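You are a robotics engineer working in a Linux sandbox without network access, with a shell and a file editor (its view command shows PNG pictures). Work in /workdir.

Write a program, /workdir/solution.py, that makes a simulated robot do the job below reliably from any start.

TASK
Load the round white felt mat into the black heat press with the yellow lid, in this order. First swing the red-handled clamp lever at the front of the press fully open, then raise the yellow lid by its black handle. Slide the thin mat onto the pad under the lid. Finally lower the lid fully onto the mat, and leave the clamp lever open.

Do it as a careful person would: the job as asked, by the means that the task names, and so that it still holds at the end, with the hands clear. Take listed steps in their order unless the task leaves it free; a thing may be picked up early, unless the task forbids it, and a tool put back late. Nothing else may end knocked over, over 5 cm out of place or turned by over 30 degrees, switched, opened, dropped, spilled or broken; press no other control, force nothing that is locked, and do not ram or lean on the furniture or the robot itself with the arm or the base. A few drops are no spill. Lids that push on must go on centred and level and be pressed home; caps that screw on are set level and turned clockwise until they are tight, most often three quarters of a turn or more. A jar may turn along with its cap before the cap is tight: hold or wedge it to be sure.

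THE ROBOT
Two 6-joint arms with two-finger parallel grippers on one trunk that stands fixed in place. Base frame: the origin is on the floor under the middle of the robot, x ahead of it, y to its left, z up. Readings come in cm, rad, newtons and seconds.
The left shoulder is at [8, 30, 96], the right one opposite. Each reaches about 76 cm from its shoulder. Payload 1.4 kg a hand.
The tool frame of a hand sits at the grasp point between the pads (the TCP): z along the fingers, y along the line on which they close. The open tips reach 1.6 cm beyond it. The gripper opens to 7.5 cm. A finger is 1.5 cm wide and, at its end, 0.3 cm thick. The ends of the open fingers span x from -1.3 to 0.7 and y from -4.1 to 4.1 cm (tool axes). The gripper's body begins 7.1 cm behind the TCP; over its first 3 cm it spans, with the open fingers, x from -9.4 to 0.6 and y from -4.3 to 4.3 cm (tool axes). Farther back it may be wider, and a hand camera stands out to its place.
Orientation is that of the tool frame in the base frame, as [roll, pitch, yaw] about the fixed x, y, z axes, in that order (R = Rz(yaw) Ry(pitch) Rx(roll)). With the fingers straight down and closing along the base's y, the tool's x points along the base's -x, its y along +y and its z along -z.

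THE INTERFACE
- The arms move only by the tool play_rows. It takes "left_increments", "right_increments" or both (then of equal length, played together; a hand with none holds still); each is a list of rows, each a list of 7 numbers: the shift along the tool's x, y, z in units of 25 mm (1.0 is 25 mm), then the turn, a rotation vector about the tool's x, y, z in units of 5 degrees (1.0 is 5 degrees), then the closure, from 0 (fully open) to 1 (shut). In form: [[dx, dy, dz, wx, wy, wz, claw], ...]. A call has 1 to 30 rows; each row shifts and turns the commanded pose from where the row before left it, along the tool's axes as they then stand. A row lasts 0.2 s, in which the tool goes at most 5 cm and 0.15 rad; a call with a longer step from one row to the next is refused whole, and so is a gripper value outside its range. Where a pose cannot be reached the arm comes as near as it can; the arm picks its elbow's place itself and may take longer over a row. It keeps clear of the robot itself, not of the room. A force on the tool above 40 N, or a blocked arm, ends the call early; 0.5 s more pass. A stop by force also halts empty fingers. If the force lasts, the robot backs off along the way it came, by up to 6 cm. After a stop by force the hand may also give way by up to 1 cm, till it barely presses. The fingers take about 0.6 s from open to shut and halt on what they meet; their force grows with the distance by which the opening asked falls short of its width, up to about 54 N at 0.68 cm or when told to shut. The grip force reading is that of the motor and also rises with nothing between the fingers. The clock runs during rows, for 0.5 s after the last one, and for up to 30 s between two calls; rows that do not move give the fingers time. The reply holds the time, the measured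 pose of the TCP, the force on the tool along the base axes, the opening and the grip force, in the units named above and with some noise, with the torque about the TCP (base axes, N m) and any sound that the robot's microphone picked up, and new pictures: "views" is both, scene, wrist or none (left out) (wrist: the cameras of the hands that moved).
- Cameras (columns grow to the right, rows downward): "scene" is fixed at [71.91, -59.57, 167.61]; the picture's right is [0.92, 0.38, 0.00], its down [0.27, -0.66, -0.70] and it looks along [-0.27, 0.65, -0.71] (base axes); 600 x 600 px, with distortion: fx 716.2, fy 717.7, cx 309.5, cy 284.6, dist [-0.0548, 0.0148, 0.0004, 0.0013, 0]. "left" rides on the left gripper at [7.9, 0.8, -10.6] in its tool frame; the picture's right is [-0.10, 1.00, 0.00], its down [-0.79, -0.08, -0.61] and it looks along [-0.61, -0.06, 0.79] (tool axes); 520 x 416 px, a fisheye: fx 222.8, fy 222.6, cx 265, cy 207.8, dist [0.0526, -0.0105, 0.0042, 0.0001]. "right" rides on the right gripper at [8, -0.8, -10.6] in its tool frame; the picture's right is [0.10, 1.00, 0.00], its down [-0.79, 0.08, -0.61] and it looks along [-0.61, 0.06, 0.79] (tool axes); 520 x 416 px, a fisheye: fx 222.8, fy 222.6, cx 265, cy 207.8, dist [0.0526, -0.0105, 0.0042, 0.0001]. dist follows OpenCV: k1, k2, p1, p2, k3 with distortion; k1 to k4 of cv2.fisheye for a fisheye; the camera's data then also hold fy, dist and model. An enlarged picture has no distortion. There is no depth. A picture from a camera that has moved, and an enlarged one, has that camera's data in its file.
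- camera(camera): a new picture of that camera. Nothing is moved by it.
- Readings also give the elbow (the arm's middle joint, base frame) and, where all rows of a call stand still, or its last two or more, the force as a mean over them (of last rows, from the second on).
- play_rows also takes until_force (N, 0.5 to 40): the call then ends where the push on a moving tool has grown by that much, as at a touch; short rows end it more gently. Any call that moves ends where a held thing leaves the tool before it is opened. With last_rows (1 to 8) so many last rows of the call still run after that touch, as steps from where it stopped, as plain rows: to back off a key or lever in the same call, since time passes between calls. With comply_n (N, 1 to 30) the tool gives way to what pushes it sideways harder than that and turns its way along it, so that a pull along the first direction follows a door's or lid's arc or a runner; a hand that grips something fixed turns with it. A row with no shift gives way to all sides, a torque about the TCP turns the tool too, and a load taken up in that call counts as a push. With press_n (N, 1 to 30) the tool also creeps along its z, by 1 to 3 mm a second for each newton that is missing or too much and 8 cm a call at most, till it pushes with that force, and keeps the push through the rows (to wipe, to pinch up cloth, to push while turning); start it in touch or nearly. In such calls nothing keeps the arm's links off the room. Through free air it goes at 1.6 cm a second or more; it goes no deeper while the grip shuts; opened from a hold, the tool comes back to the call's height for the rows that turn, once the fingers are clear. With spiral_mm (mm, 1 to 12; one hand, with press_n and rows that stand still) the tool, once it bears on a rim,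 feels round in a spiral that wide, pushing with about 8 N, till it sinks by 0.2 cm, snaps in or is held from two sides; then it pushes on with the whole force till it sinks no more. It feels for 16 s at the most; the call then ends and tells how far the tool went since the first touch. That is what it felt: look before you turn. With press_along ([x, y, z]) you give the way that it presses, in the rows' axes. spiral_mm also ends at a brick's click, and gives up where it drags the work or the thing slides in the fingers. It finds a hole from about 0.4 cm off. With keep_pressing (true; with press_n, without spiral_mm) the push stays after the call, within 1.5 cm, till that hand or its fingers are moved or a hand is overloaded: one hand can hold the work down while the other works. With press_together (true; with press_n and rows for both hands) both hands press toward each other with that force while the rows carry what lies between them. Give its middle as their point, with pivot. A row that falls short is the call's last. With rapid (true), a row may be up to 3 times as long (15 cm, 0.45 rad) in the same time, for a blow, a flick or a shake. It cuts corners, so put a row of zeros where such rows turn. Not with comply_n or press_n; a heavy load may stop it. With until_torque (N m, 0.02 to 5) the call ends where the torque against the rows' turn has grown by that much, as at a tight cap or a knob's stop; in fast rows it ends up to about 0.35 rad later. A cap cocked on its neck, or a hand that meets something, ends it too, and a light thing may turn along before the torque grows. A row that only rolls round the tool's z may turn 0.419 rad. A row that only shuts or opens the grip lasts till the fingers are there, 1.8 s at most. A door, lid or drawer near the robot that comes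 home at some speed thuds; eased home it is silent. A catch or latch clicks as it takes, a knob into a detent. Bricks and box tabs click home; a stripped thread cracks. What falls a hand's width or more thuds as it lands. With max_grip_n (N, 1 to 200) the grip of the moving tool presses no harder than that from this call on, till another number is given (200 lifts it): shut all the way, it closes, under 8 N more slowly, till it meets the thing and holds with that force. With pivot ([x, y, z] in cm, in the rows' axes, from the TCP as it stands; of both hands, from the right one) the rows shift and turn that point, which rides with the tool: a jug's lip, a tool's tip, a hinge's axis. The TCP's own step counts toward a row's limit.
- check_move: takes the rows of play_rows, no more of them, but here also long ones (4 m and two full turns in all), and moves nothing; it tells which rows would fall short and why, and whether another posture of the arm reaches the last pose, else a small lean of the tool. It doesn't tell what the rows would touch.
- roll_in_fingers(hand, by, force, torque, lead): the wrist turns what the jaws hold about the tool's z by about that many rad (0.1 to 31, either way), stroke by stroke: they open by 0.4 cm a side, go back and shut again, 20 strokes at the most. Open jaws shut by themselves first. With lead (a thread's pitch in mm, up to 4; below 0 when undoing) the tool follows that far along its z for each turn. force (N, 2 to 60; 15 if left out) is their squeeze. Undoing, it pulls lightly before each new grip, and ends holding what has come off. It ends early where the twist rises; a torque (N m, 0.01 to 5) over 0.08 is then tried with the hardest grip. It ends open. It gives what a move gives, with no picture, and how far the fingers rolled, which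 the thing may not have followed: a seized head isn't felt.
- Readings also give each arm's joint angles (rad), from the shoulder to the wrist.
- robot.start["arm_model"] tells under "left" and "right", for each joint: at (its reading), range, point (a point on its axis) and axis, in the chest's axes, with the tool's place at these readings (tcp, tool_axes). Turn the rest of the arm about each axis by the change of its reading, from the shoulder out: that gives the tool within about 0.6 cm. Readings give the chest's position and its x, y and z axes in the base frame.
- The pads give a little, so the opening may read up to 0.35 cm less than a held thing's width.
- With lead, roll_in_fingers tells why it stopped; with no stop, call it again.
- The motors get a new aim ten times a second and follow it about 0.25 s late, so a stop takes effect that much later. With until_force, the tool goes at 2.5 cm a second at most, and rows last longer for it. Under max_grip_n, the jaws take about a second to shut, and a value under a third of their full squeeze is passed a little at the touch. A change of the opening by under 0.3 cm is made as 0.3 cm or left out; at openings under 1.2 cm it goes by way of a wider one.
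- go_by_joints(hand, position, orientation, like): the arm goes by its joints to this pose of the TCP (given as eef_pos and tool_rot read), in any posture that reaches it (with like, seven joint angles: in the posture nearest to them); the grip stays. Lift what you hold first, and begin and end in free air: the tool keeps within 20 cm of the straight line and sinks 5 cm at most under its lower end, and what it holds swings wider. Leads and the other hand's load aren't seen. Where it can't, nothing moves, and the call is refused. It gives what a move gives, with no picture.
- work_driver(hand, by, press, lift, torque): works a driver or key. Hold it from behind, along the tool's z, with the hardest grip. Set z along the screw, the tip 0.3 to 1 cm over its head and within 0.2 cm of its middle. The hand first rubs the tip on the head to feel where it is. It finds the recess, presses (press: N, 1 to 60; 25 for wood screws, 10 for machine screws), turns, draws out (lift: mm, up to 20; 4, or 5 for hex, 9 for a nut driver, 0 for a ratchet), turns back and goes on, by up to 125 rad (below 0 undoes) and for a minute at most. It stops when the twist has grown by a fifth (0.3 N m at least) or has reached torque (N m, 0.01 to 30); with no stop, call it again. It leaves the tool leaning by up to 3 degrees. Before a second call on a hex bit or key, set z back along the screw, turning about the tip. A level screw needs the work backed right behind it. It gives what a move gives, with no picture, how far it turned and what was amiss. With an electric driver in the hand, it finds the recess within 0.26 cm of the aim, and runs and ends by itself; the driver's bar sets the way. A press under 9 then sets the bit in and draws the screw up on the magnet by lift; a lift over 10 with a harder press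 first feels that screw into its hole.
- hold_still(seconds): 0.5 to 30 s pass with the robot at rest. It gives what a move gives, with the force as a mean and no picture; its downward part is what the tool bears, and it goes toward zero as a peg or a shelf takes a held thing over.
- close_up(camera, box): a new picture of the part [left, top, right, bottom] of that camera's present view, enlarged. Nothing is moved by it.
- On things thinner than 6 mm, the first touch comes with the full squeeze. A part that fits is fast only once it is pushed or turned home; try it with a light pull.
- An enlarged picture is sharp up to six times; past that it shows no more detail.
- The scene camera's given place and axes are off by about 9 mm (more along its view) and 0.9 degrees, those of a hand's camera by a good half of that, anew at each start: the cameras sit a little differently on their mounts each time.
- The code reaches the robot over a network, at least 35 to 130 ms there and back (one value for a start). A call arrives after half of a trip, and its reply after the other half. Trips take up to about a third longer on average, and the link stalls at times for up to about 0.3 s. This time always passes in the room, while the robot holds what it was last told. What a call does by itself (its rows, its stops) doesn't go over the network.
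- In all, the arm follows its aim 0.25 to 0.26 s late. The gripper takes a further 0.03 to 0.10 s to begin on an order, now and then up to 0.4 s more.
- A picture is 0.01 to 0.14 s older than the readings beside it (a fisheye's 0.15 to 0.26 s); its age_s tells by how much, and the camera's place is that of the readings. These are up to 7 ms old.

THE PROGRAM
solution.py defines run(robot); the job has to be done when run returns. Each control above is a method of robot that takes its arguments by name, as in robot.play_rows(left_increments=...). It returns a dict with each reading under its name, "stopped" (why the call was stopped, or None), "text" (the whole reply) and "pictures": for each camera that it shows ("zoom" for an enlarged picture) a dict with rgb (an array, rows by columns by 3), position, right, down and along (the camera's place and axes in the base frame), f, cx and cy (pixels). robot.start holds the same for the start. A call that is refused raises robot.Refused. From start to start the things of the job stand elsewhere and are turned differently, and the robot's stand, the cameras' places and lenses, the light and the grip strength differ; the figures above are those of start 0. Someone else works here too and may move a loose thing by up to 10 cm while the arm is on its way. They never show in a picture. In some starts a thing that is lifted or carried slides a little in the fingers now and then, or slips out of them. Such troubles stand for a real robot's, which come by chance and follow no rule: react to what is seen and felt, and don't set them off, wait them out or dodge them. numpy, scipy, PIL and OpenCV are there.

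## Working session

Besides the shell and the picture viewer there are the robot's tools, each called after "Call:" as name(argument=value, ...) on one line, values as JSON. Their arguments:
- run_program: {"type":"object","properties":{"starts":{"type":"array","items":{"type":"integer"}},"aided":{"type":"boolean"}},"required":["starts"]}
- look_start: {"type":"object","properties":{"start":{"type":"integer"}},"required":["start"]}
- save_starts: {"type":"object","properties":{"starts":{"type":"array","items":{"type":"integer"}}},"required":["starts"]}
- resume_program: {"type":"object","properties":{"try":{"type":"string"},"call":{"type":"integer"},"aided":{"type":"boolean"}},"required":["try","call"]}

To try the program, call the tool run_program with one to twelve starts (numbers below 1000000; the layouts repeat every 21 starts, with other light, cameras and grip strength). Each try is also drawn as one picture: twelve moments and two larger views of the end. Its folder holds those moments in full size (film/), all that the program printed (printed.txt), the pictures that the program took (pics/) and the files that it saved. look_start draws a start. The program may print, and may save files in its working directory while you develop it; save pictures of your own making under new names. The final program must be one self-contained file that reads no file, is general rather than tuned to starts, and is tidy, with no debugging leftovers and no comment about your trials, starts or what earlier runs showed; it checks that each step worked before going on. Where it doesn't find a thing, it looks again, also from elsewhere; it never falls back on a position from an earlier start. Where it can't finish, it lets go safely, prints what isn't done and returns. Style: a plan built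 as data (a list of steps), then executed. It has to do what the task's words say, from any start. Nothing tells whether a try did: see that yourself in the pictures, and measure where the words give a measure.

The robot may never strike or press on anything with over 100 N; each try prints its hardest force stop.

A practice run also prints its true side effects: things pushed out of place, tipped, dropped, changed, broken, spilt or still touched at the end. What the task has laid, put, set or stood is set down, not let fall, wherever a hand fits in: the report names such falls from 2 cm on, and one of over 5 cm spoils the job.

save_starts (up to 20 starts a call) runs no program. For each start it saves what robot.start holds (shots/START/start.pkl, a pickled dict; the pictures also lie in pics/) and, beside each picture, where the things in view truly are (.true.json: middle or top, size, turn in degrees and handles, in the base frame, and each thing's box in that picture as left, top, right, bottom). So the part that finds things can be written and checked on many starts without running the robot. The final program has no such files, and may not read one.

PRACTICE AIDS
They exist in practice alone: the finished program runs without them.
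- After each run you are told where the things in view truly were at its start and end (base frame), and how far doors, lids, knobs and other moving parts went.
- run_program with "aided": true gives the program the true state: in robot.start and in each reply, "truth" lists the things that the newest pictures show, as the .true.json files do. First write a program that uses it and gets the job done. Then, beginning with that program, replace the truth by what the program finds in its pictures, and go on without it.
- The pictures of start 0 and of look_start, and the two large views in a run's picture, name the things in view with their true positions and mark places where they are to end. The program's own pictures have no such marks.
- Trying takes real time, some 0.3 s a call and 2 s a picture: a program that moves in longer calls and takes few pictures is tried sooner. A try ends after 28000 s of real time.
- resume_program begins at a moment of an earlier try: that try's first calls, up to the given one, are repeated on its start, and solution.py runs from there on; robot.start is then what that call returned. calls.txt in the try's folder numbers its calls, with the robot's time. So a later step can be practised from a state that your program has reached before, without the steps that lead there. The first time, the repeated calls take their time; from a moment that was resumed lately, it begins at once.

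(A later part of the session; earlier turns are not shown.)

View /workdir/runs/025_start9/film.png

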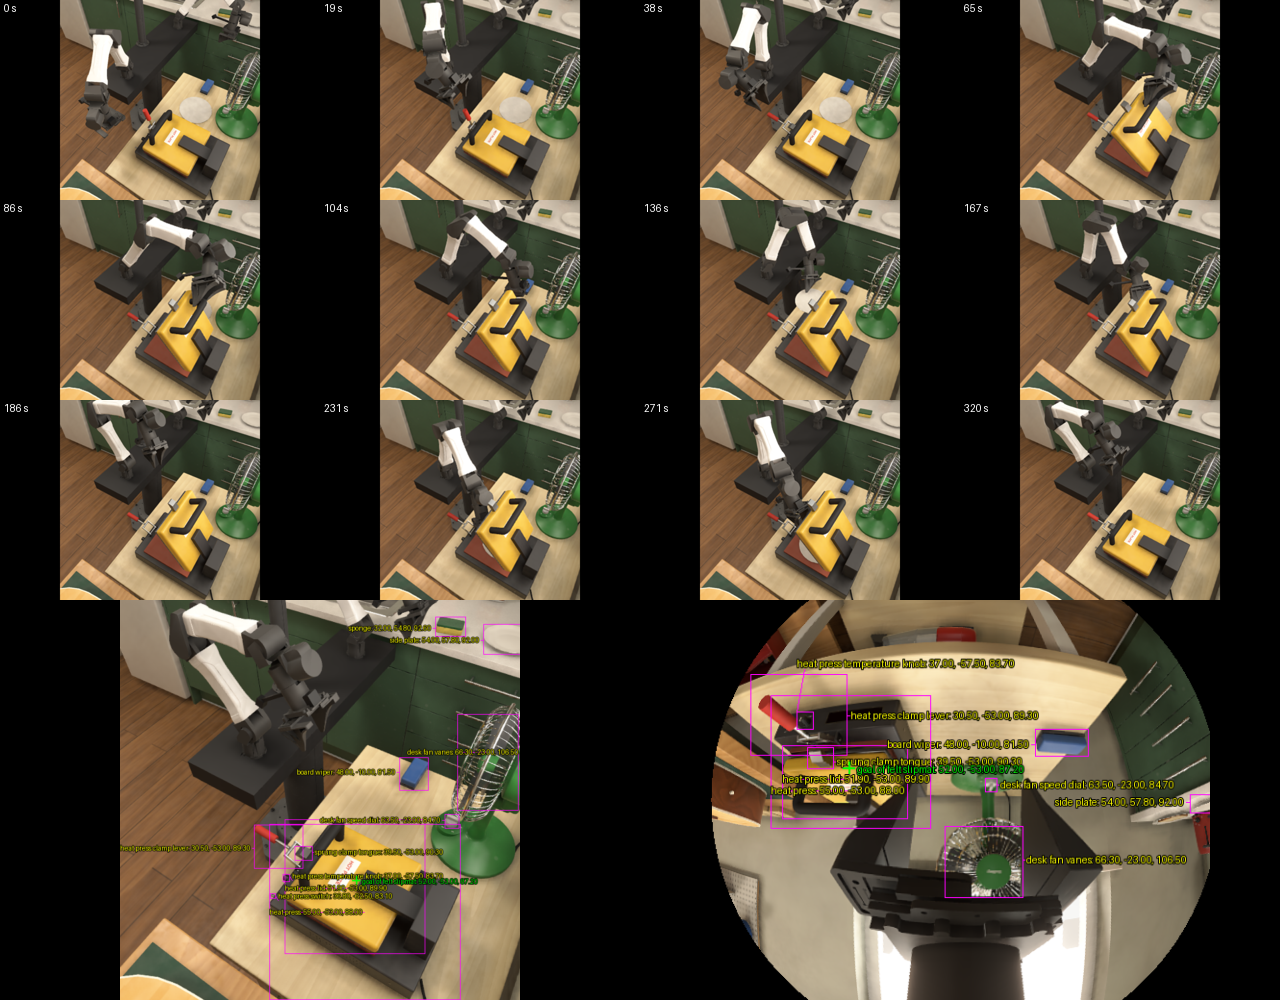

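```bash
cd /workdir; ls; wc -l src/*.py dev/*.py; cat build.sh; cat src/p1.py src/p2.py
```

```text
__pycache__
build.sh
dev
m.png
m0.png
m1.png
pics
runs
shots
solution.py
src
start0
summ.py
   171 src/p1.py
   246 src/p2.py
   212 src/p3.py
   146 src/p4.py
   350 src/p5.py
    60 src/p6.py
    79 dev/base.py
    12 dev/beam.py
    74 dev/coll.py
    19 dev/e1.py
    17 dev/e2.py
    13 dev/e3.py
    16 dev/e4.py
    29 dev/e5.py
    19 dev/e6.py
    22 dev/e7.py
    34 dev/e8.py
    27 dev/e9.py
    33 dev/meas1.py
    22 dev/meas2.py
    12 dev/mont.py
   111 dev/motion.py
    25 dev/reach1.py
     5 dev/reach2.py
    16 dev/s_lid.py
    28 dev/s_lid2.py
    15 dev/s_lid3.py
    17 dev/s_pick.py
    18 dev/s_pick2.py
    19 dev/s_pick3.py
    37 dev/s_pick4.py
    31 dev/s_post.py
    13 dev/stiff.py
    10 dev/t1.py
    10 dev/t2.py
    10 dev/t3.py
    18 dev/t4.py
    19 dev/t5.py
    27 dev/t6.py
    30 dev/t7.py
    16 dev/t8.py
    31 dev/t9.py
    83 dev/tail.py
    10 dev/v1.py
    16 dev/v2.py
    16 dev/v3.py
    29 dev/v4.py
    10 dev/v5.py
    52 dev/v6.py
     9 dev/v7.py
    54 dev/v8.py
    12 dev/v9.py
   122 dev/vis.py
  2532 total
#!/bin/bash
# build.sh [extra dev files...]: no arguments builds the final program
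cd /workdir; cat src/p[1-6].py "$@" > solution.py; python3 -m py_compile solution.py && wc -l solution.py
"""Load the round felt mat into the heat press.

The job is the list PLAN at the end of this file; every step acts and is then checked.

Lengths are in cm, angles in degrees unless said otherwise.  All planning is done in the press
frame: its origin lies on the table under the middle of the pad, x points to the back of the
press, y to the left of someone who faces it, z up.  A pose is a pair (position, rotation matrix).
"""
import contextlib
import copy
import itertools
from collections import Counter, namedtuple

import cv2
import numpy as np
from scipy.ndimage import gaussian_filter1d, map_coordinates
from scipy.spatial.transform import Rotation

X, Y, Z = np.eye(3)


class Trouble(Exception):
    """A step cannot go on as it was meant to."""


# ---------------------------------------------------------------- geometry

def length(v):
    return np.linalg.norm(v, axis=-1)


def unit(v):
    return np.asarray(v, float) / (length(v)[..., None] + 1e-12)


def rotation(vector):
    return Rotation.from_rotvec(vector).as_matrix()


def rotation_vector(matrix):
    return Rotation.from_matrix(matrix).as_rotvec()


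def about(axis, degrees):
    return rotation(np.multiply.outer(np.radians(degrees), axis))


def orthonormal(matrix):
    u, _, v = np.linalg.svd(matrix)
    return u @ v


def heading(azimuth, pitch, roll):
    """Tool rotation with the fingers along an azimuth and pitched down; at no roll the camera is below."""
    return about(Z, azimuth) @ about(Y, 90 + pitch) @ about(Z, roll)


def swung(pose, pivot, degrees):
    """The pose carried round an axis along y through the pivot."""
    turn = about(Y, degrees)
    return pivot + turn @ (pose[0] - pivot), turn @ pose[1]


def shifted(pose, shift):
    return pose[0] + shift, pose[1]


def backed(pose, distance):
    return shifted(pose, -distance * pose[1][:, 2])


def placing(point, turn, place):
    """The pose with this rotation that puts a point of the tool frame at a place."""
    return place - turn @ point, turn


def glide(start, goal, count, point=np.zeros(3)):
    """Poses from one to the other, with a point of the tool frame going straight."""
    first, last = (pose[0] + pose[1] @ point for pose in (start, goal))
    spin = rotation_vector(goal[1] @ start[1].T)
    return [placing(point, rotation(spin * part) @ start[1], first + (last - first) * part)
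            for part in np.linspace(0, 1, count + 1)[1:]]


def grid(*axes):
    return np.array(list(itertools.product(*axes)), float)


def circle(radius, count):
    angles = np.linspace(0, 2 * np.pi, count, endpoint=False)
    return radius * np.column_stack([np.cos(angles), np.sin(angles), np.zeros(count)])


class Box:
    """A box with rounded edges, turned about an axis along y."""

    def __init__(self, name, low, high, radius=0.0, colour=None, group=None, pivot=(0, 0, 0), turn=0.0):
        low, high = np.array(low, float), np.array(high, float)
        self.name, self.radius, self.colour, self.group = name, radius, colour, group
        self.centre, self.axes = swung(((low + high) / 2, np.eye(3)), np.array(pivot, float), turn)
        self.half = np.maximum((high - low) / 2 - radius, 0)

    def distance(self, points):
        over = np.abs((points - self.centre) @ self.axes) - self.half
        return length(np.maximum(over, 0)) + np.minimum(over.max(-1), 0) - self.radius

    def depth(self, eye, rays):
        """How far each ray goes till it meets the box."""
        start, way = (eye - self.centre) @ self.axes, rays @ self.axes + 1e-9
        walls = np.sign(way) * (self.half + self.radius)
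        near, far = ((-walls - start) / way).max(1), ((walls - start) / way).min(1)
        depth = np.where((near < far) & (near > 0), near, np.inf)
        hit = np.flatnonzero(np.isfinite(depth))
        if self.radius > 0.2:
            along = near[hit, None] + (far - near)[hit, None] * np.linspace(0, 1, 24) ** 2
            inside = self.distance(eye + along[..., None] * rays[hit, None]) < 0.01
            depth[hit] = np.where(inside, along, np.inf).min(1)
        return depth

    def rims(self, eye):
        """Points that may lie on the outline as seen from the eye, with tangents and outward normals."""
        points, tangents = [], []
        for axis in np.flatnonzero(self.half > 0.1):
            half = np.roll(self.half, -axis)
            count = max(1, int(2 * half[0]))
            along = ((2 * np.arange(count) + 1) / count - 1) * half[0]
            points.append(np.roll(grid(along, {-half[1], half[1]}, {-half[2], half[2]}), axis, axis=1))
            tangents.append(np.tile(self.axes[:, axis], (len(points[-1]), 1)))
        points, tangents = np.vstack(points * 2) @ self.axes.T + self.centre, np.vstack(tangents * 2)
        normals = unit(np.cross(points - eye, tangents)) * np.repeat([1, -1], len(points) // 2)[:, None]
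        return points + self.radius * normals, tangents, normals


# ---------------------------------------------------------------- the press and the mat

HINGE = np.array([14.0, 0.0, 12.0])
LEVER_PIVOT = np.array([-12.8, 0.0, 7.0])
LEVER_LEAN = 11.6                               # of the shut lever, from upright
LEVER_TRAVEL = 65.0
LID_TRAVEL = 65.0
PAD_TOP, PAD_HALF = 7.2, 10.0
BASE_TOP, BASE_HALF = 6.1, 12.5
HANDLE_X, HANDLE_HALF = -8.0, 6.95              # the two uprights of the lid's handle
MAT_RADIUS, MAT_THICKNESS = 8.7, 0.3


def press_parts(lid, lever):
    on_lid = dict(group="lid", pivot=HINGE, turn=lid)
    on_lever = dict(group="lever", pivot=LEVER_PIVOT, turn=-LEVER_LEAN - lever)
    return [
        Box("base", [-14, -BASE_HALF, 0.3], [20, BASE_HALF, BASE_TOP], 0.7, "dark"),
        Box("controls", [-16.3, -10.5, 2], [-13, -3, 5]),
        Box("hinge", [14.45, -5.9, 5], [19.45, 5.9, 15.85], 0.3, "dark"),
        Box("pad", [-PAD_HALF, -PAD_HALF, 5.8], [PAD_HALF, PAD_HALF, PAD_TOP], 0.15, "red"),
        Box("plate", [-10.1, -10.1, 7.5], [10.1, 10.1, 9], 0.1, **on_lid),
        Box("lid", [-10.92, -10.92, 8.3], [10.92, 10.92, 11.28], 1.0, "yellow", **on_lid),
        Box("label", [-4.25, -4, 11.28], [-0.75, 4, 11.32], 0.0, "pale", **on_lid),
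        Box("beam", [1.6, -2.4, 10.5], [14.7, 2.4, 12.7], 0.15, "dark", **on_lid),
        Box("tongue", [-14.7, -1.3, 8.6], [-10, 1.3, 10.8], 0.1, **on_lid),
        Box("handle", [-8.96, -7.9, 16.24], [-7.04, 7.9, 18.16], 0.96, "dark", **on_lid),
        Box("handle", [-8.92, 6.03, 10], [-7.08, 7.87, 18.12], 0.92, "dark", **on_lid),
        Box("handle", [-8.92, -7.87, 10], [-7.08, -6.03, 18.12], 0.92, "dark", **on_lid),
        Box("bail", LEVER_PIVOT + [-0.5, -2.2, 0], LEVER_PIVOT + [0.5, 2.2, 5], 0.3, **on_lever),
        Box("lever", LEVER_PIVOT + [-0.5, -0.5, 0], LEVER_PIVOT + [0.5, 0.5, 9], 0.5, **on_lever),
        Box("lever", LEVER_PIVOT + [-1.02, -1.02, 8.1], LEVER_PIVOT + [1.02, 1.02, 14.2], 0.8, "red", **on_lever),
    ]


def lever_point(lever, radius):
    return swung((LEVER_PIVOT + radius * Z, np.eye(3)), LEVER_PIVOT, -LEVER_LEAN - lever)[0]


# ---------------------------------------------------------------- seeing

FIELDS = ("yellow", "red", "dark", "pale")

# Outline points with their tangents, the normals along which a colour field falls, and that field.
Edges = namedtuple("Edges", "points tangents normals field")


class View:
    """A picture with its camera; `fields` tells how yellow, red, dark and pale each pixel is."""

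    def __init__(self, picture):
        self.eye = np.array(picture["position"], float)
        self.axes = orthonormal(np.column_stack([picture[key] for key in ("right", "down", "along")]))
        self.focal = np.array([picture["f"], picture.get("fy", picture["f"])])
        self.middle = np.array([picture["cx"], picture["cy"]])
        self.fisheye = picture.get("model") == "fisheye"
        self.lens = np.append(picture.get("dist", []), np.zeros(5))[:5]
        red, green, blue = cv2.GaussianBlur(picture["rgb"].astype(np.float32), (0, 0), 0.7).transpose(2, 0, 1)
        level = np.maximum(np.maximum(red, green), blue) + 40
        self.fields = np.array([(np.minimum(red, 1.2 * green) - blue) / level, (red - 1.25 * green) / level,
                                np.log(300 / level) / 2, 2 * blue / (level - 10)])

    def placed(self, eye, axes):
        view = copy.copy(self)
        view.eye, view.axes = eye, axes
        return view

    def within(self, origin, axes):
        """The same view, told in the frame that has this origin and these axes."""
        return self.placed((self.eye - origin) @ axes, axes.T @ self.axes)

    def distort(self, xy):
        square = (xy ** 2).sum(-1, keepdims=True)
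        if self.fisheye:
            return xy * np.polyval(np.append(self.lens[3::-1], 1), square)
        k1, k2, p1, p2, k3 = self.lens
        return xy * (np.polyval([k3, k2, k1, 1], square) + 2 * (xy @ [p2, p1])[..., None]) + square * [p2, p1]

    def project(self, points):
        local = (points - self.eye) @ self.axes
        if self.fisheye:
            xy = unit(local[..., :2]) * np.arctan2(length(local[..., :2]), local[..., 2])[..., None]
        else:
            xy = np.clip(local[..., :2] / np.maximum(local[..., 2:], 1e-3), -1.5, 1.5)
        return self.distort(xy) * self.focal + self.middle

    def ray(self, pixel):
        xy = goal = (pixel - self.middle) / self.focal
        for _ in range(6):
            xy = xy + goal - self.distort(xy)
        return self.axes @ np.append(xy, length(xy) / np.tan(length(xy) + 1e-9) if self.fisheye else 1)

    def shows(self, pixels):
        size = np.array(self.fields.shape[:0:-1])
        inside = (np.abs(pixels - size / 2) < size / 2 - 4).all(-1)
        return inside & (length(pixels - size / 2) < 0.47 * size[0]) if self.fisheye else inside

    def sample(self, field, pixels):
        where = np.broadcast_arrays(field, pixels[..., 1], pixels[..., 0])
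        return map_coordinates(self.fields, where, order=1, mode="nearest")

    def contrast(self, edges, points, spread):
        """How well the edges show when put at these points; several sets of points may be given at once."""
        step = edges.normals * spread / self.focal[0] * length(points - self.eye)[..., None]
        inner, outer = self.project(points - step), self.project(points + step)
        fall = self.sample(edges.field, inner) - self.sample(edges.field, outer)
        return (np.clip(fall, -0.1, 0.2) * (self.shows(inner) & self.shows(outer))).mean(-1) / 0.2

    def search(self, field, pixels, across, reach):
        """Where along each normal the field falls, in pixels, and how much that is to be trusted."""
        steps = np.arange(-reach - 3, reach + 3.1, 0.5)
        line = pixels[:, None] + steps[:, None] * across[:, None]
        beside = across[:, None, ::-1] * [1.2, -1.2]
        profile = sum(self.sample(field[:, None], line + side * beside) for side in (-1, 0, 1)) / 3
        fall, steps = -8 * gaussian_filter1d(profile, 2, axis=1, order=1)[:, 5:-5], steps[6:-6]
        before, here, after = fall[:, :-2], fall[:, 1:-1], fall[:, 2:]
        score = (np.minimum(here, 0.3) + 0.1 * here) * (1 - 0.4 * (steps / reach) ** 2)
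        score[(here < before) | (here < after)] = 0
        best = np.arange(len(pixels)), score.argmax(1)
        fine = (before[best] - after[best]) / (2 * (before[best] - 2 * here[best] + after[best]) - 1e-9)
        return steps[best[1]] + 0.5 * np.clip(fine, -0.5, 0.5), np.clip((score[best] - 0.04) / 0.1, 0, 1)

    def align(self, edges, move, spread, reaches, values=None):
        """Fit the values for which move(values, points) lays the edges on the picture.

        `spread` tells how far from zero each value is likely to be.  Returns the values, a mask of
        the points that were matched and one of those that lie in the picture.
        """
        spread = np.array(spread, float)
        values = np.zeros(len(spread)) if values is None else values
        for reach in reaches:
            pixels = self.project(move(values, edges.points))
            along, out = (self.project(move(values, edges.points + 0.05 * way)) - pixels
                          for way in (edges.tangents, edges.normals))
            across = unit(along[:, ::-1] * [-1, 1])
            across *= np.sign((across * out).sum(1))[:, None]
            offset, trust = self.search(edges.field, pixels, across, reach)
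            shown = self.shows(pixels)
            slopes = np.column_stack([((self.project(move(values + step, edges.points)) - pixels) * across).sum(1)
                                      for step in 1e-3 * np.diag(spread)]) / (1e-3 * spread)
            change = np.zeros(len(spread))
            for scale in np.maximum(reach / np.array([1, 2, 4, 6, 6]), 0.6):
                weight = shown * trust / (1 + ((offset - slopes @ change) / scale) ** 2) ** 2 / 2
                change = np.linalg.solve(slopes.T @ (slopes * weight[:, None]) + np.diag(spread ** -2),
                                         slopes.T @ (weight * offset) - values / spread ** 2)
            values = values + change
        return values, shown & (trust > 0.3) & (np.abs(offset - slopes @ change) < 1.3), shown


def press_edges(eye, lid, lever):
    """The outlines of the press that show from the eye, and the moving group that each belongs to."""
    parts = press_parts(lid, lever)
    rims = {index: part.rims(eye) for index, part in enumerate(parts) if part.colour}
    points, tangents, normals = (np.vstack(arrays) for arrays in zip(*rims.values()))
    owner = np.concatenate([np.full(len(rim[0]), index) for index, rim in rims.items()])
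    step = 0.012 * length(points - eye)[:, None] ** 0.8 * normals
    inner, outer = (np.argmin([part.depth(eye, unit(side - eye)) for part in parts] + [np.full(len(side), 1e9)], 0)
                    for side in (points - step, points + step))
    colours = np.array([part.colour or "metal" for part in parts] + ["room"])
    field, sign = np.zeros(len(points), int), np.zeros(len(points))
    seen = (inner == owner) & (colours[inner] != colours[outer])
    for colour in ("dark", "red", "yellow"):
        for side, way in ((inner, 1), (outer, -1)):
            chosen = seen & (colours[side] == colour) & ((colour != "dark") | (colours[outer] != "metal"))
            field[chosen], sign[chosen] = FIELDS.index(colour), way
    keep = sign != 0
    groups = np.array([part.group for part in parts])[owner[keep]]
    return Edges(points[keep], tangents[keep], (normals * sign[:, None])[keep], field[keep]), groups


# A view placed in the press frame, the angles that it shows and the share of each group's outline that fits.
Sighting = namedtuple("Sighting", "view lid lever fit lid_fit lever_fit")


def fit_press(view, lid, lever, swing=0.0, play=2.0):
    """Correct a view, given roughly in the press frame, and the angles of the lid and the lever.

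    The camera may be turned by as much as `swing`; the angles may be off by about `play`.
    """
    if swing:
        edges, _ = press_edges(view.eye, lid, lever)
        tilts = np.radians(np.arange(-swing, swing + 0.1, 1.5))
        turns = rotation(grid(tilts, tilts, [0]) @ view.axes.T)
        scores = view.contrast(edges, (edges.points - view.eye) @ turns + view.eye, 5)
        view = view.placed(view.eye, turns[scores.argmax()] @ view.axes)
    for reaches in ((12, 8), (5, 3, 2)):
        edges, groups = press_edges(view.eye, lid, lever)

        def move(values, points):
            points = points.copy()
            for group, pivot, angle in (("lid", HINGE, values[6]), ("lever", LEVER_PIVOT, -values[7])):
                points[groups == group] = (points[groups == group] - pivot) @ about(Y, angle).T + pivot
            return points @ rotation(values[3:6]).T + values[:3]

        values, matched, shown = view.align(edges, move, [2] * 3 + [0.08] * 3 + [play] * 2, reaches)
        view, lid, lever = view.within(values[:3], rotation(values[3:6])), lid + values[6], lever + values[7]
    shares = [matched[chosen].sum() / max(shown[chosen].sum(), least) for chosen, least in
              ((shown, 120), (groups == "lid", 40), (groups == "lever", 10))]
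    return Sighting(view, lid, lever, *shares)


def find_press(view):
    """The origin and axes of the shut press in the view's own frame, or None."""
    yellow, red, dark, pale = view.fields
    masks = {"yellow": np.clip((yellow - 0.22) / 0.12, 0, 1), "red": np.clip((red - 0.2) / 0.12, 0, 1),
             "dark": np.clip((dark - 0.2) / 0.15, 0, 1) * (yellow < 0.15) * (red < 0.05),
             "pale": np.clip((pale - 1.2) / 0.15, 0, 1) * (dark < 0.3)}
    label, grip = np.array([-2.5, 0, 11.3]), lever_point(0, 11.2)
    patches = [("yellow", grid([-5.5, 0.5, 4, 8], [-8.5, -5.5, 5.5, 8.5], [11.3]), 2.0),
               ("pale", label + grid([-1, 1], [-3, 0, 3], [0]), 1.0),
               ("red", np.array([lever_point(0, radius) for radius in (9.5, 11.2, 13)]), 1.0),
               ("dark", grid([HANDLE_X], [-6, -3, 0, 3, 6], [17.2]), 0.7),
               ("dark", np.vstack([grid([4, 8, 12], [0], [12.7]), grid([17], [-4, 0, 4], [15.8])]), 1.0)]
    amid_yellow = cv2.morphologyEx(masks["yellow"], cv2.MORPH_CLOSE, np.ones((35, 35)))
    headings = about(Z, np.arange(0, 360, 5))
    guesses = []
    for mask, anchor in ((masks["red"], grip), (masks["pale"] * amid_yellow, label)):
        _, _, stats, centres = cv2.connectedComponentsWithStats((mask > 0.6).astype(np.uint8))
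        for centre in centres[(stats[:, 4] > 40) & (stats[:, 4] < 4000)]:
            ray = view.ray(centre)
            for height in np.arange(55.0, 111.0, 2.5) if ray[2] < -0.1 else ():
                origins = view.eye + ray * (height + anchor[2] - view.eye[2]) / ray[2] - headings @ anchor
                score = 0
                for colour, points, weight in patches:
                    pixels = view.project(origins[:, None] + points @ headings.transpose(0, 2, 1))
                    score = score + weight * map_coordinates(masks[colour], pixels.T[::-1], order=1).mean(0)
                guesses.append((score.max(), origins[score.argmax()], headings[score.argmax()]))
    best, found = 0.45, None
    for score, origin, axes in sorted(guesses, key=lambda guess: -guess[0])[:8]:
        seen = fit_press(view.within(origin, axes), 0, 0, play=0.1)
        axes = view.axes @ seen.view.axes.T
        if score > 3.3 and axes[2, 2] > 0.99 and seen.fit > best:
            upright = about(Z, np.degrees(np.arctan2(axes[1, 0] - axes[0, 1], axes[0, 0] + axes[1, 1])))
            best, found = seen.fit, (view.eye - axes @ seen.view.eye, upright)
    return found


def find_mat(view, height, xs, ys):
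    """The middle of the mat, if it lies flat at this height near one of the given places; else None."""
    rim = circle(1, 72)
    edges = Edges(MAT_RADIUS * rim, np.cross(Z, rim), rim, np.full(len(rim), FIELDS.index("pale")))
    places = grid(xs, ys, [height + MAT_THICKNESS])
    scores = view.contrast(edges, edges.points + places[:, None], 1.2 * view.focal[0] / length(view.eye - places.mean(0)))
    place = places[scores.argmax()]
    shift, matched, _ = view.align(edges, lambda values, points: points + place + np.append(values, 0),
                                   [2, 2], (10, 6, 3))
    place = place + np.append(shift, 0)
    if matched.mean() > 0.35 and view.contrast(edges, edges.points + place, 3) > 0.2:
        return place
    return None


def find_table_edge(view):
    """The table's edge before the press: how clearly it shows, its x where y is 0 and its slope dx/dy."""
    ys = np.arange(-20.0, 42.0)
    edges = Edges(None, None, np.tile(X, (len(ys), 1)), np.full(len(ys), FIELDS.index("dark")))
    lines = grid(np.arange(-40, -15.5, 0.1), np.arange(-0.2, 0.201, 0.005))
    points = (lines[:, :1] + lines[:, 1:] * ys)[..., None] * X + ys[:, None] * Y
    scores = view.contrast(edges, points, 1.5) + view.contrast(edges, points, 0.5)
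    return (scores.max(), *lines[scores.argmax()])


# The outer and the inner outline of a finger as its camera sees them; y counts from the finger's inner face.
FINGER_OUTLINES = (([[0.65, 0.16, 1.68], [0.77, 0.63, -1.47], [1.0, 2.0, -5.44], [1.11, 1.92, -6.98]], 1),
                   ([[0.2, 0.0, 1.53], [-0.84, 0.0, 1.23], [-4.74, 0.0, -4.64]], -1))


def fit_mount(view, gap):
    """Correct a hand camera's view, given in its tool frame, by the open fingers; also the share that fits."""
    rows = []
    for side, (corners, outward) in itertools.product((-1, 1), FINGER_OUTLINES):
        corners = (np.array(corners) + gap / 2 * Y) * [1, side, 1]
        for a, b in zip(corners, corners[1:]):
            count = int(length(b - a) / 0.3) + 2
            rows += [(a + (b - a) * (i + 0.5) / count, unit(b - a), side * outward * Y) for i in range(count)]
    edges = Edges(*np.array(rows).transpose(1, 0, 2), np.full(len(rows), FIELDS.index("dark")))
    shifts = grid(*[np.arange(-1.5, 1.51, 0.15)] * 3)
    shift = shifts[view.contrast(edges, edges.points + shifts[:, None], 2.5).argmax()]
    values, matched, _ = view.align(
        edges, lambda values, points: (points - view.eye) @ rotation(values[3:]).T + view.eye + values[:3],
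        [0.5] * 3 + [0.004] * 3, (5, 3, 2), np.append(shift, [0, 0, 0]))
    turn = rotation(values[3:])
    return view.within(view.eye - turn @ view.eye + values[:3], turn), matched.mean()
```

```bash
cd /workdir; cat src/p3.py src/p4.py
```

```text
# ---------------------------------------------------------------- the arms

FULL_GAP = 7.5
STIFFNESS = np.array([80.0, 80.0, 80.0, 17.0, 17.0, 14.0])          # of the joints, in N m / rad
JOINT_MARGIN = 0.06                                                 # rad kept from the ends of their ranges
CHASSIS = (Box("chassis", [-8, -42.5, 80], [16, 42.5, 86]), Box("chassis", [-7, -7, 0], [7, 7, 81], 7),
           Box("chassis", [1.5, -34.5, 82], [10.5, -25.5, 101], 4.5), Box("chassis", [1.5, 25.5, 82], [10.5, 34.5, 101], 4.5))

# Balls (x, y, z, radius) in the tool frame that fill a finger, y from its inner face, and the rest of the hand.
FINGER = np.array([[x, radius, z, radius] for z, radius, xs in (
    (1.3, 0.2, (0.45, -0.6)), (0.0, 0.25, (0.45, -1.4)), (-1.5, 0.3, (0.45, -2.3)), (-3.2, 0.6, (0.3, -3.2)),
    (-5.2, 1.0, (0.0, -2.4, -4.7)), (-6.6, 1.0, (0.0, -4.3, -8.4))) for x in xs])
HAND = np.array([[x, y, -8.6, 1.6] for x in (-7.9, -4.4, -0.9) for y in (-2.8, 0, 2.8)]
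                + [[-4.35, 0, z, 3.1] for z in (-11.5, -14.5, -17.0)]
                + [[1, 0, -13.3, 0.9], [3, 0, -12.7, 0.9], [5.3, 0, -12.0, 0.9], [8.4, 0, -11.0, 2.0]])
FINGERS = 2 * len(FINGER)


class Chain:
    """The kinematics of one arm in the base frame, for many postures at once."""

    def __init__(self, start, side):
        model, chest, axes = start["arm_model"][side], start["chest position"], np.array(start["chest axes"])
        self.used = np.flatnonzero(length(np.array(model["axis"])) > 0.5)
        self.at, self.ranges = np.array(model["at"])[self.used], np.array(model["range"])[self.used]
        self.points = np.array(model["point"])[self.used] @ axes + chest
        self.axes = unit(np.array(model["axis"])[self.used] @ axes)
        self.tool = np.array(model["tcp"]) @ axes + chest, orthonormal((np.array(model["tool_axes"]) @ axes).T)
        centre = self.points[5] + self.axes[5] * ((self.points[4] - self.points[5]) @ self.axes[5])
        self.wrist = (centre - self.tool[0]) @ self.tool[1]
        self.links = length(np.diff(np.vstack([self.points[1:4], centre]), axis=0))
        self.signs = np.sign([self.axes[0, 2], 1, 1, 1, -self.axes[4] @ self.tool[1][:, 0]])
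        self.zero = self.at[:5] - self.signs * self.angles(self.tool[0][None], self.tool[1][None])[0]

    def forward(self, joints):
        """Tool positions and rotations, and the points and axes of the joints."""
        turn, shift, points, axes = np.tile(np.eye(3), (len(joints), 1, 1)), np.zeros((len(joints), 3)), [], []
        for point, axis, angle in zip(self.points, self.axes, (joints - self.at).T):
            points.append(turn @ point + shift)
            axes.append(turn @ axis)
            turn = turn @ rotation(np.outer(angle, axis))
            shift = points[-1] - turn @ point
        return turn @ self.tool[0] + shift, turn @ self.tool[1], np.stack(points, 1), np.stack(axes, 1)

    def angles(self, positions, turns):
        """The swing, the three angles in the arm's plane and the wrist's bend out of it."""
        upper, fore, last = self.links
        wrist, fingers = positions + turns @ self.wrist - self.points[0], turns[:, :, 2]
        ahead = unit(wrist * [1, 1, 0])
        dip = np.arctan2((fingers * ahead).sum(1), fingers[:, 2]) % (2 * np.pi)
        shoulder = self.points[1] - self.points[0]
        out = length(wrist[:, :2]) - length(shoulder[:2]) - last * np.sin(dip)
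        up = wrist[:, 2] - shoulder[2] - last * np.cos(dip)
        elbow = np.arccos(np.clip((out ** 2 + up ** 2 - upper ** 2 - fore ** 2) / (2 * upper * fore), -1, 1))
        lean = np.arctan2(out, up) - np.arctan2(fore * np.sin(elbow), upper + fore * np.cos(elbow))
        return np.column_stack([np.arctan2(ahead[:, 1], ahead[:, 0]), lean, elbow, dip - lean - elbow,
                                np.arcsin(np.clip((fingers * np.cross(Z, ahead)).sum(1), -1, 1))])

    def inverse(self, positions, turns):
        """Joint angles for the poses, and how far (rad) each is from the limits; below 0 it is out of reach."""
        joints = np.column_stack([self.zero + self.signs * self.angles(positions, turns), np.zeros(len(positions))])
        _, reached, _, axes = self.forward(joints)
        joints[:, 5] = (rotation_vector(turns @ reached.transpose(0, 2, 1)) * axes[:, 5]).sum(1)
        missed = length(self.forward(joints)[0] - positions) > 0.4
        return joints, np.where(missed, -1, self.slack(joints))

    def slack(self, joints):
        """How far the joints are from their ends, from a stretched elbow and from a folded wrist."""
        low = np.maximum(self.ranges[:, 0], [-9, -9, self.zero[2] + 0.2, -9, self.zero[4] - 1.33, -9])
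        high = np.minimum(self.ranges[:, 1], [9, 9, 9, 9, self.zero[4] + 1.33, 9])
        return np.minimum(joints - low, high - joints).min(-1)

    def loaded(self, joints, forces, torques):
        """The joint aims at which the soft arm stands in these postures while it exerts forces and torques."""
        positions, _, points, axes = self.forward(joints)
        moments = np.cross((positions[:, None] - points) / 100, forces[..., None, :]) + torques[..., None, :]
        return joints + (axes * moments).sum(-1) / STIFFNESS

    def balls(self, joints, gap, twist):
        """Centres and radii of balls that fill the fingers, the hand and the arm."""
        positions, turns, points, _ = self.forward(joints)
        finger = FINGER + [0, gap / 2, 0, 0]
        hand = np.vstack([finger, finger * [1, -1, 1, 1], HAND])
        wrist = positions + turns @ self.wrist
        links = [wrist + 4.7 * unit(points[:, 4] - wrist), (points[:, 3] + points[:, 4]) / 2]
        links += [points[:, 3] + (points[:, 2] - points[:, 3]) * part for part in np.linspace(0, 1, 6)]
        links += [(points[:, 1] + 2 * points[:, 2]) / 3]
        centres = np.concatenate([positions[:, None] + hand[:, :3] @ (turns @ twist).transpose(0, 2, 1),
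                                  np.stack(links, 1)], 1)
        return centres, np.append(hand[:, 3], np.full(len(links), 3.7))


def stacked(poses):
    return np.array([pose[0] for pose in poses]), np.array([pose[1] for pose in poses])


class Arm:
    """One arm with its camera.  Poses are true ones in the press frame; `aim` and `read` are the robot's own.

    The readings are off by a shift and by a twist of the tool.  Each look at the press measures both:
    `origin` is where the readings put the press.
    """

    def __init__(self, robot, side):
        self.robot, self.side, self.chain = robot, side, Chain(robot.start, side)
        self.take(robot.start)
        self.aim, self.asked_gap = self.read, FULL_GAP
        self.origin, self.axes, self.twist = np.zeros(3), np.eye(3), np.eye(3)
        self.mount, self.mount_fit = None, -1.0
        self.calibrate(View(robot.start["pictures"][side]))

    def take(self, reply):
        side = self.side
        self.read = np.array(reply[side + "_eef_pos"]), Rotation.from_euler("xyz", reply[side + "_tool_rot"]).as_matrix()
        self.joints = np.array(reply[side + "_joint angles"])[self.chain.used]
        self.gap = reply[side + "_finger_gap"]

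    @property
    def pose(self):
        return (self.read[0] - self.origin) @ self.axes, self.axes.T @ self.read[1] @ self.twist

    def to_base(self, pose):
        return self.origin + pose[0] @ self.axes.T, self.axes @ pose[1] @ self.twist.T

    def solve(self, poses):
        return self.chain.inverse(*self.to_base(stacked(poses)))

    def balls(self, joints, gap):
        """The arm's balls in the press frame and in the base frame, and their radii."""
        centres, radii = self.chain.balls(joints, gap, self.twist)
        return (centres - self.origin) @ self.axes, centres, radii

    # -- the camera

    def calibrate(self, view):
        mount, fit = fit_mount(view.within(*self.read), self.gap)
        if fit > self.mount_fit:
            self.mount, self.mount_fit = (mount.eye, mount.axes), fit

    def view(self):
        """A new picture of the hand's camera, placed in the press frame by the readings."""
        reply = self.robot.camera(camera=self.side)
        view = View(reply["pictures"][self.side])
        if self.gap > FULL_GAP - 0.1:
            self.calibrate(view)
        position, turn = self.pose
        return view.placed(position + turn @ self.mount[0], turn @ self.mount[1])

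    def relocate(self, view):
        """Learn the errors of the readings from a view that has been fitted to the press."""
        turn = view.axes @ self.mount[1].T
        self.origin = self.read[0] - self.axes @ (view.eye - turn @ self.mount[0])
        self.twist = self.read[1].T @ self.axes @ turn

    # -- moving

    def play(self, aims, gap=None, step=3.0, **options):
        """Send the aim through poses in the base frame; False if the robot stopped on the way."""
        self.asked_gap = self.asked_gap if gap is None else gap
        closure = float(np.clip(1 - self.asked_gap / FULL_GAP, 0, 1))
        rows, (position, turn) = [], self.aim
        for goal in aims:
            way, spin = goal[0] - position, rotation_vector(turn.T @ goal[1])
            count = max(1, int(np.ceil(max(length(way) / step, length(spin) / min(0.12, step / 20)))))
            for _ in range(count):
                rows.append([*map(float, np.append(way @ turn / 2.5, np.degrees(spin) / 5) / count), closure])
                position, turn = position + way / count, turn @ rotation(spin / count)
        self.aim = position, turn
        for first in range(0, len(rows), 30):
            reply = self.robot.play_rows(**{self.side + "_increments": rows[first:first + 30]}, **options)
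            self.take(reply)
            if reply["stopped"]:
                self.aim = self.read
                return False
        return True

    def play_joints(self, joints, **options):
        return self.play(list(zip(*self.chain.forward(joints)[:2])), **options)

    def fingers(self, gap, force=200):
        self.play([self.aim], gap, max_grip_n=force)

    def relax(self):
        """Bring the aim back to where the hand is, so that it stops pushing."""
        self.play([self.read])

    def move(self, *poses, step=1.5, gap=None):
        """Go through nearby poses in straight lines, keeping the present allowance for the arm's sag."""
        sag = np.clip(self.aim[0] - self.read[0], -0.7, 0.7)
        if not self.play([shifted(self.to_base(pose), sag) for pose in poses], gap, step):
            raise Trouble(f"the {self.side} arm met something")

    def settle(self, pose, within=0.15):
        goal = self.to_base(pose)
        for _ in range(4):
            way, spin = goal[0] - self.read[0], rotation_vector(goal[1] @ self.read[1].T)
            if length(way) < within and length(spin) < within / 7:
                break
            if length(way) > 3 or length(goal[0] - self.aim[0]) > 3:
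                raise Trouble(f"the {self.side} hand did not get to its place")
            self.play([(self.aim[0] + way, rotation(spin) @ self.aim[1])])

    def go(self, *poses, **options):
        self.move(*poses, **options)
        self.settle(poses[-1])

    def pushing(self, poses, forces, torques=np.zeros(3)):
        """Joint aims for passing through the poses while the hand exerts these forces (N) and torques (N m)."""
        aims = self.chain.loaded(self.solve(poses)[0], np.asarray(forces) @ self.axes.T, torques @ self.axes.T)
        return np.clip(aims, *(self.chain.ranges + [0.01, -0.01]).T)


# ---------------------------------------------------------------- looking and getting about

REST = np.array([0.0, -0.65, 2.2, 1.0, np.pi / 2, 0.0])             # joint angles of a folded arm
JOINT_REACH = np.array([45.0, 40.0, 30.0, 20.0, 15.0, 8.0])         # about how far each joint swings the hand, cm / rad
TRAVEL_ROOM = 3.5
LOOKOUTS = [(np.array(place, float), heading(azimuth, pitch, 0)) for place, azimuth, pitch in (
    ((-28, 4, 30), -10, 45), ((-24, 20, 26), -25, 50), ((-26, -12, 30), 10, 45), ((-18, 32, 24), -40, 55))]
TABLE = Box("table", [-100, -100, -10], [100, 100, 0])
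# The table beside and behind the press is left to the other things that stand there.
KEEP_OUT = [Box("others", [8, 16.5, -10], [80, 44, 40], 8), Box("others", [8, -44, -10], [80, -16.5, 40], 8),
            Box("others", [-12, 40, -10], [80, 80, 3.5]), Box("others", [-12, -80, -10], [80, -40, 3.5])]


def between(start, goal, step=2.0):
    return np.linspace(start, goal, int(length((goal - start) * JOINT_REACH) / step) + 2)[1:]


class Cell:
    """The robot at the press: what is known of both, and safe ways from one pose to another."""

    def __init__(self, robot):
        self.robot, self.arms = robot, [Arm(robot, side) for side in ("right", "left")]
        self.frame = None
        self.lid = self.lever = 0.0
        self.edge = (0.0, 0.0, 0.0)
        self.chance = np.random.default_rng(0)

    def scene(self):
        return View(self.robot.camera(camera="scene")["pictures"]["scene"])

    def sight(self, view, swing, measure):
        """Fit a view to the press; None if it does not fit.  With `measure` the lid and the lever are fitted too."""
        seen = fit_press(view, self.lid, self.lever, swing, 4 if measure else 0.05)
        if measure and seen.lid_fit < 0.5:
            others = [fit_press(view, lid, self.lever, swing, 4) for lid in np.linspace(0, LID_TRAVEL, 9)]
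            seen = max([seen] + [other for other in others if other.lid_fit > 0.55], key=lambda other: other.fit)
        return seen if seen.fit > 0.42 and length(seen.view.eye - view.eye) < 6 else None

    def survey(self, measure=False):
        seen = self.sight(self.scene().within(*self.frame), 1.5, measure)
        if seen:
            self.edge = max(self.edge, find_table_edge(seen.view))
        return seen

    def look(self, arm, measure=False):
        seen = self.sight(arm.view(), 9, measure)
        if seen and not measure:
            arm.relocate(seen.view)
        return seen

    def sightings(self, measure=False):
        """Fitted views of the press, first from where the cameras are and then from other places."""
        looks = [lambda: self.look(self.arm, measure), lambda: self.survey(measure)]
        for pose in [None] + LOOKOUTS:
            if pose is not None:
                if self.rate(self.arm, [pose], self.arm.gap) < 1:
                    continue
                self.travel(self.arm, pose)
            yield from filter(None, (look() for look in (looks[::-1] if measure else looks)))

    def room(self, arm, joints, gap, touch=(), table=TABLE, parts=None):
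        """The clearance of each posture.  The fingers may touch the parts named in `touch`."""
        centres, in_base, radii = arm.balls(joints, gap)
        rooms = [(box.distance(in_base) - radii).min(1) for box in CHASSIS]
        for box in (parts or press_parts(self.lid, self.lever)) + KEEP_OUT + [table]:
            first = FINGERS if box.name in touch else 0
            rooms.append((box.distance(centres[:, first:]) - radii[first:]).min(1))
        for other in self.arms:
            if other is not arm:
                _, theirs, sizes = other.balls(REST[None], FULL_GAP)
                rooms.append((length(in_base[:, :, None] - theirs[0, FINGERS - 1:]) - radii[:, None]
                              - sizes[FINGERS - 1:]).min((1, 2)))
        return np.min(rooms, 0)

    def rate(self, arm, poses, gap, **options):
        """How well the arm can pass through the poses, by clearance and joint limits; below 0 it cannot."""
        joints, slack = arm.solve(poses)
        if slack.min() < JOINT_MARGIN:
            return -10.0
        return min(self.room(arm, joints, gap, **options).min() - 0.3, 10 * slack.min(), 3)

    def choose(self, ways, gap, **options):
        """The arm and the list of poses, out of the given ones, that leave the most room; earlier ones are preferred."""
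        rated = [(self.rate(arm, poses, gap, **options), arm, poses) for arm in self.arms for poses in ways]
        rated = [(min(rate, 2) - 0.5 * (arm is not self.arm), arm, poses) for rate, arm, poses in rated if rate > 0]
        if not rated:
            raise Trouble("no hand can get there")
        return max(rated, key=lambda entry: entry[0])[1:]

    def route(self, arm, goal, gap):
        """Postures that lead to the goal's clear of everything, by way of at most two corners."""
        ends = np.array([arm.joints, goal])
        end_room = self.room(arm, ends, gap)

        def free(*corners):
            path = np.vstack([between(a, b) for a, b in zip(corners, corners[1:])])
            needed = (end_room - 0.4 + 0.1 * length((path[:, None] - ends) * JOINT_REACH)).min(1)
            return (self.room(arm, path, gap) > np.minimum(needed, TRAVEL_ROOM)).all()

        def ways():
            yield []
            for spread in (0.15, 0.3, 0.5):
                corners = ends[0] + (goal - ends[0]) * self.chance.random((200, 1)) + self.chance.normal(0, spread, (200, 6))
                corners = corners[(arm.chain.slack(corners) > 0.15) & (self.room(arm, corners, gap) > TRAVEL_ROOM)]
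                corners = corners[length((corners[:, None] - ends) * JOINT_REACH).sum(1).argsort()[:30]]
                first, last = ([i for i, corner in enumerate(corners) if free(end, corner)] for end in ends)
                yield from ([corners[i]] for i in first if i in last)
                yield from ([corners[i], corners[j]] for i in first[:6] for j in last[:6])

        for corners in ways():
            corners = [ends[0], *corners, goal]
            if free(*corners):
                return np.vstack([between(a, b, 3.0) for a, b in zip(corners, corners[1:])])
        raise Trouble(f"the {arm.side} arm finds no free way")

    def swing(self, arm, joints, gap=None):
        gap = arm.asked_gap if gap is None else gap
        if not arm.play_joints(self.route(arm, joints, max(gap, arm.gap)), gap=gap, step=4.0):
            raise Trouble(f"the {arm.side} arm was stopped on its way")

    def park(self, arm):
        if np.abs(arm.joints - REST).max() > 0.1:
            self.swing(arm, REST, FULL_GAP)

    def travel(self, arm, pose, gap=None):
        """Take the hand to a pose in free air, with the other arm out of the way."""
        if arm is not self.arm:
            self.park(self.arm)
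            self.arm = arm
        joints, slack = arm.solve([pose])
        if slack[0] < 0:
            raise Trouble(f"the {arm.side} arm cannot reach its place")
        self.swing(arm, joints[0], gap)

    def approach(self, arm, pose, gap):
        """Travel to a pose and put the hand there exactly, by a look at the press; returns what it saw."""
        self.travel(arm, pose, gap)
        for _ in range(2):
            seen = self.look(arm)
            close = length(arm.pose[0] - pose[0]) < 1.5
            arm.go(pose)
            if seen and close:
                break
        return seen.view if seen else arm.view()
```

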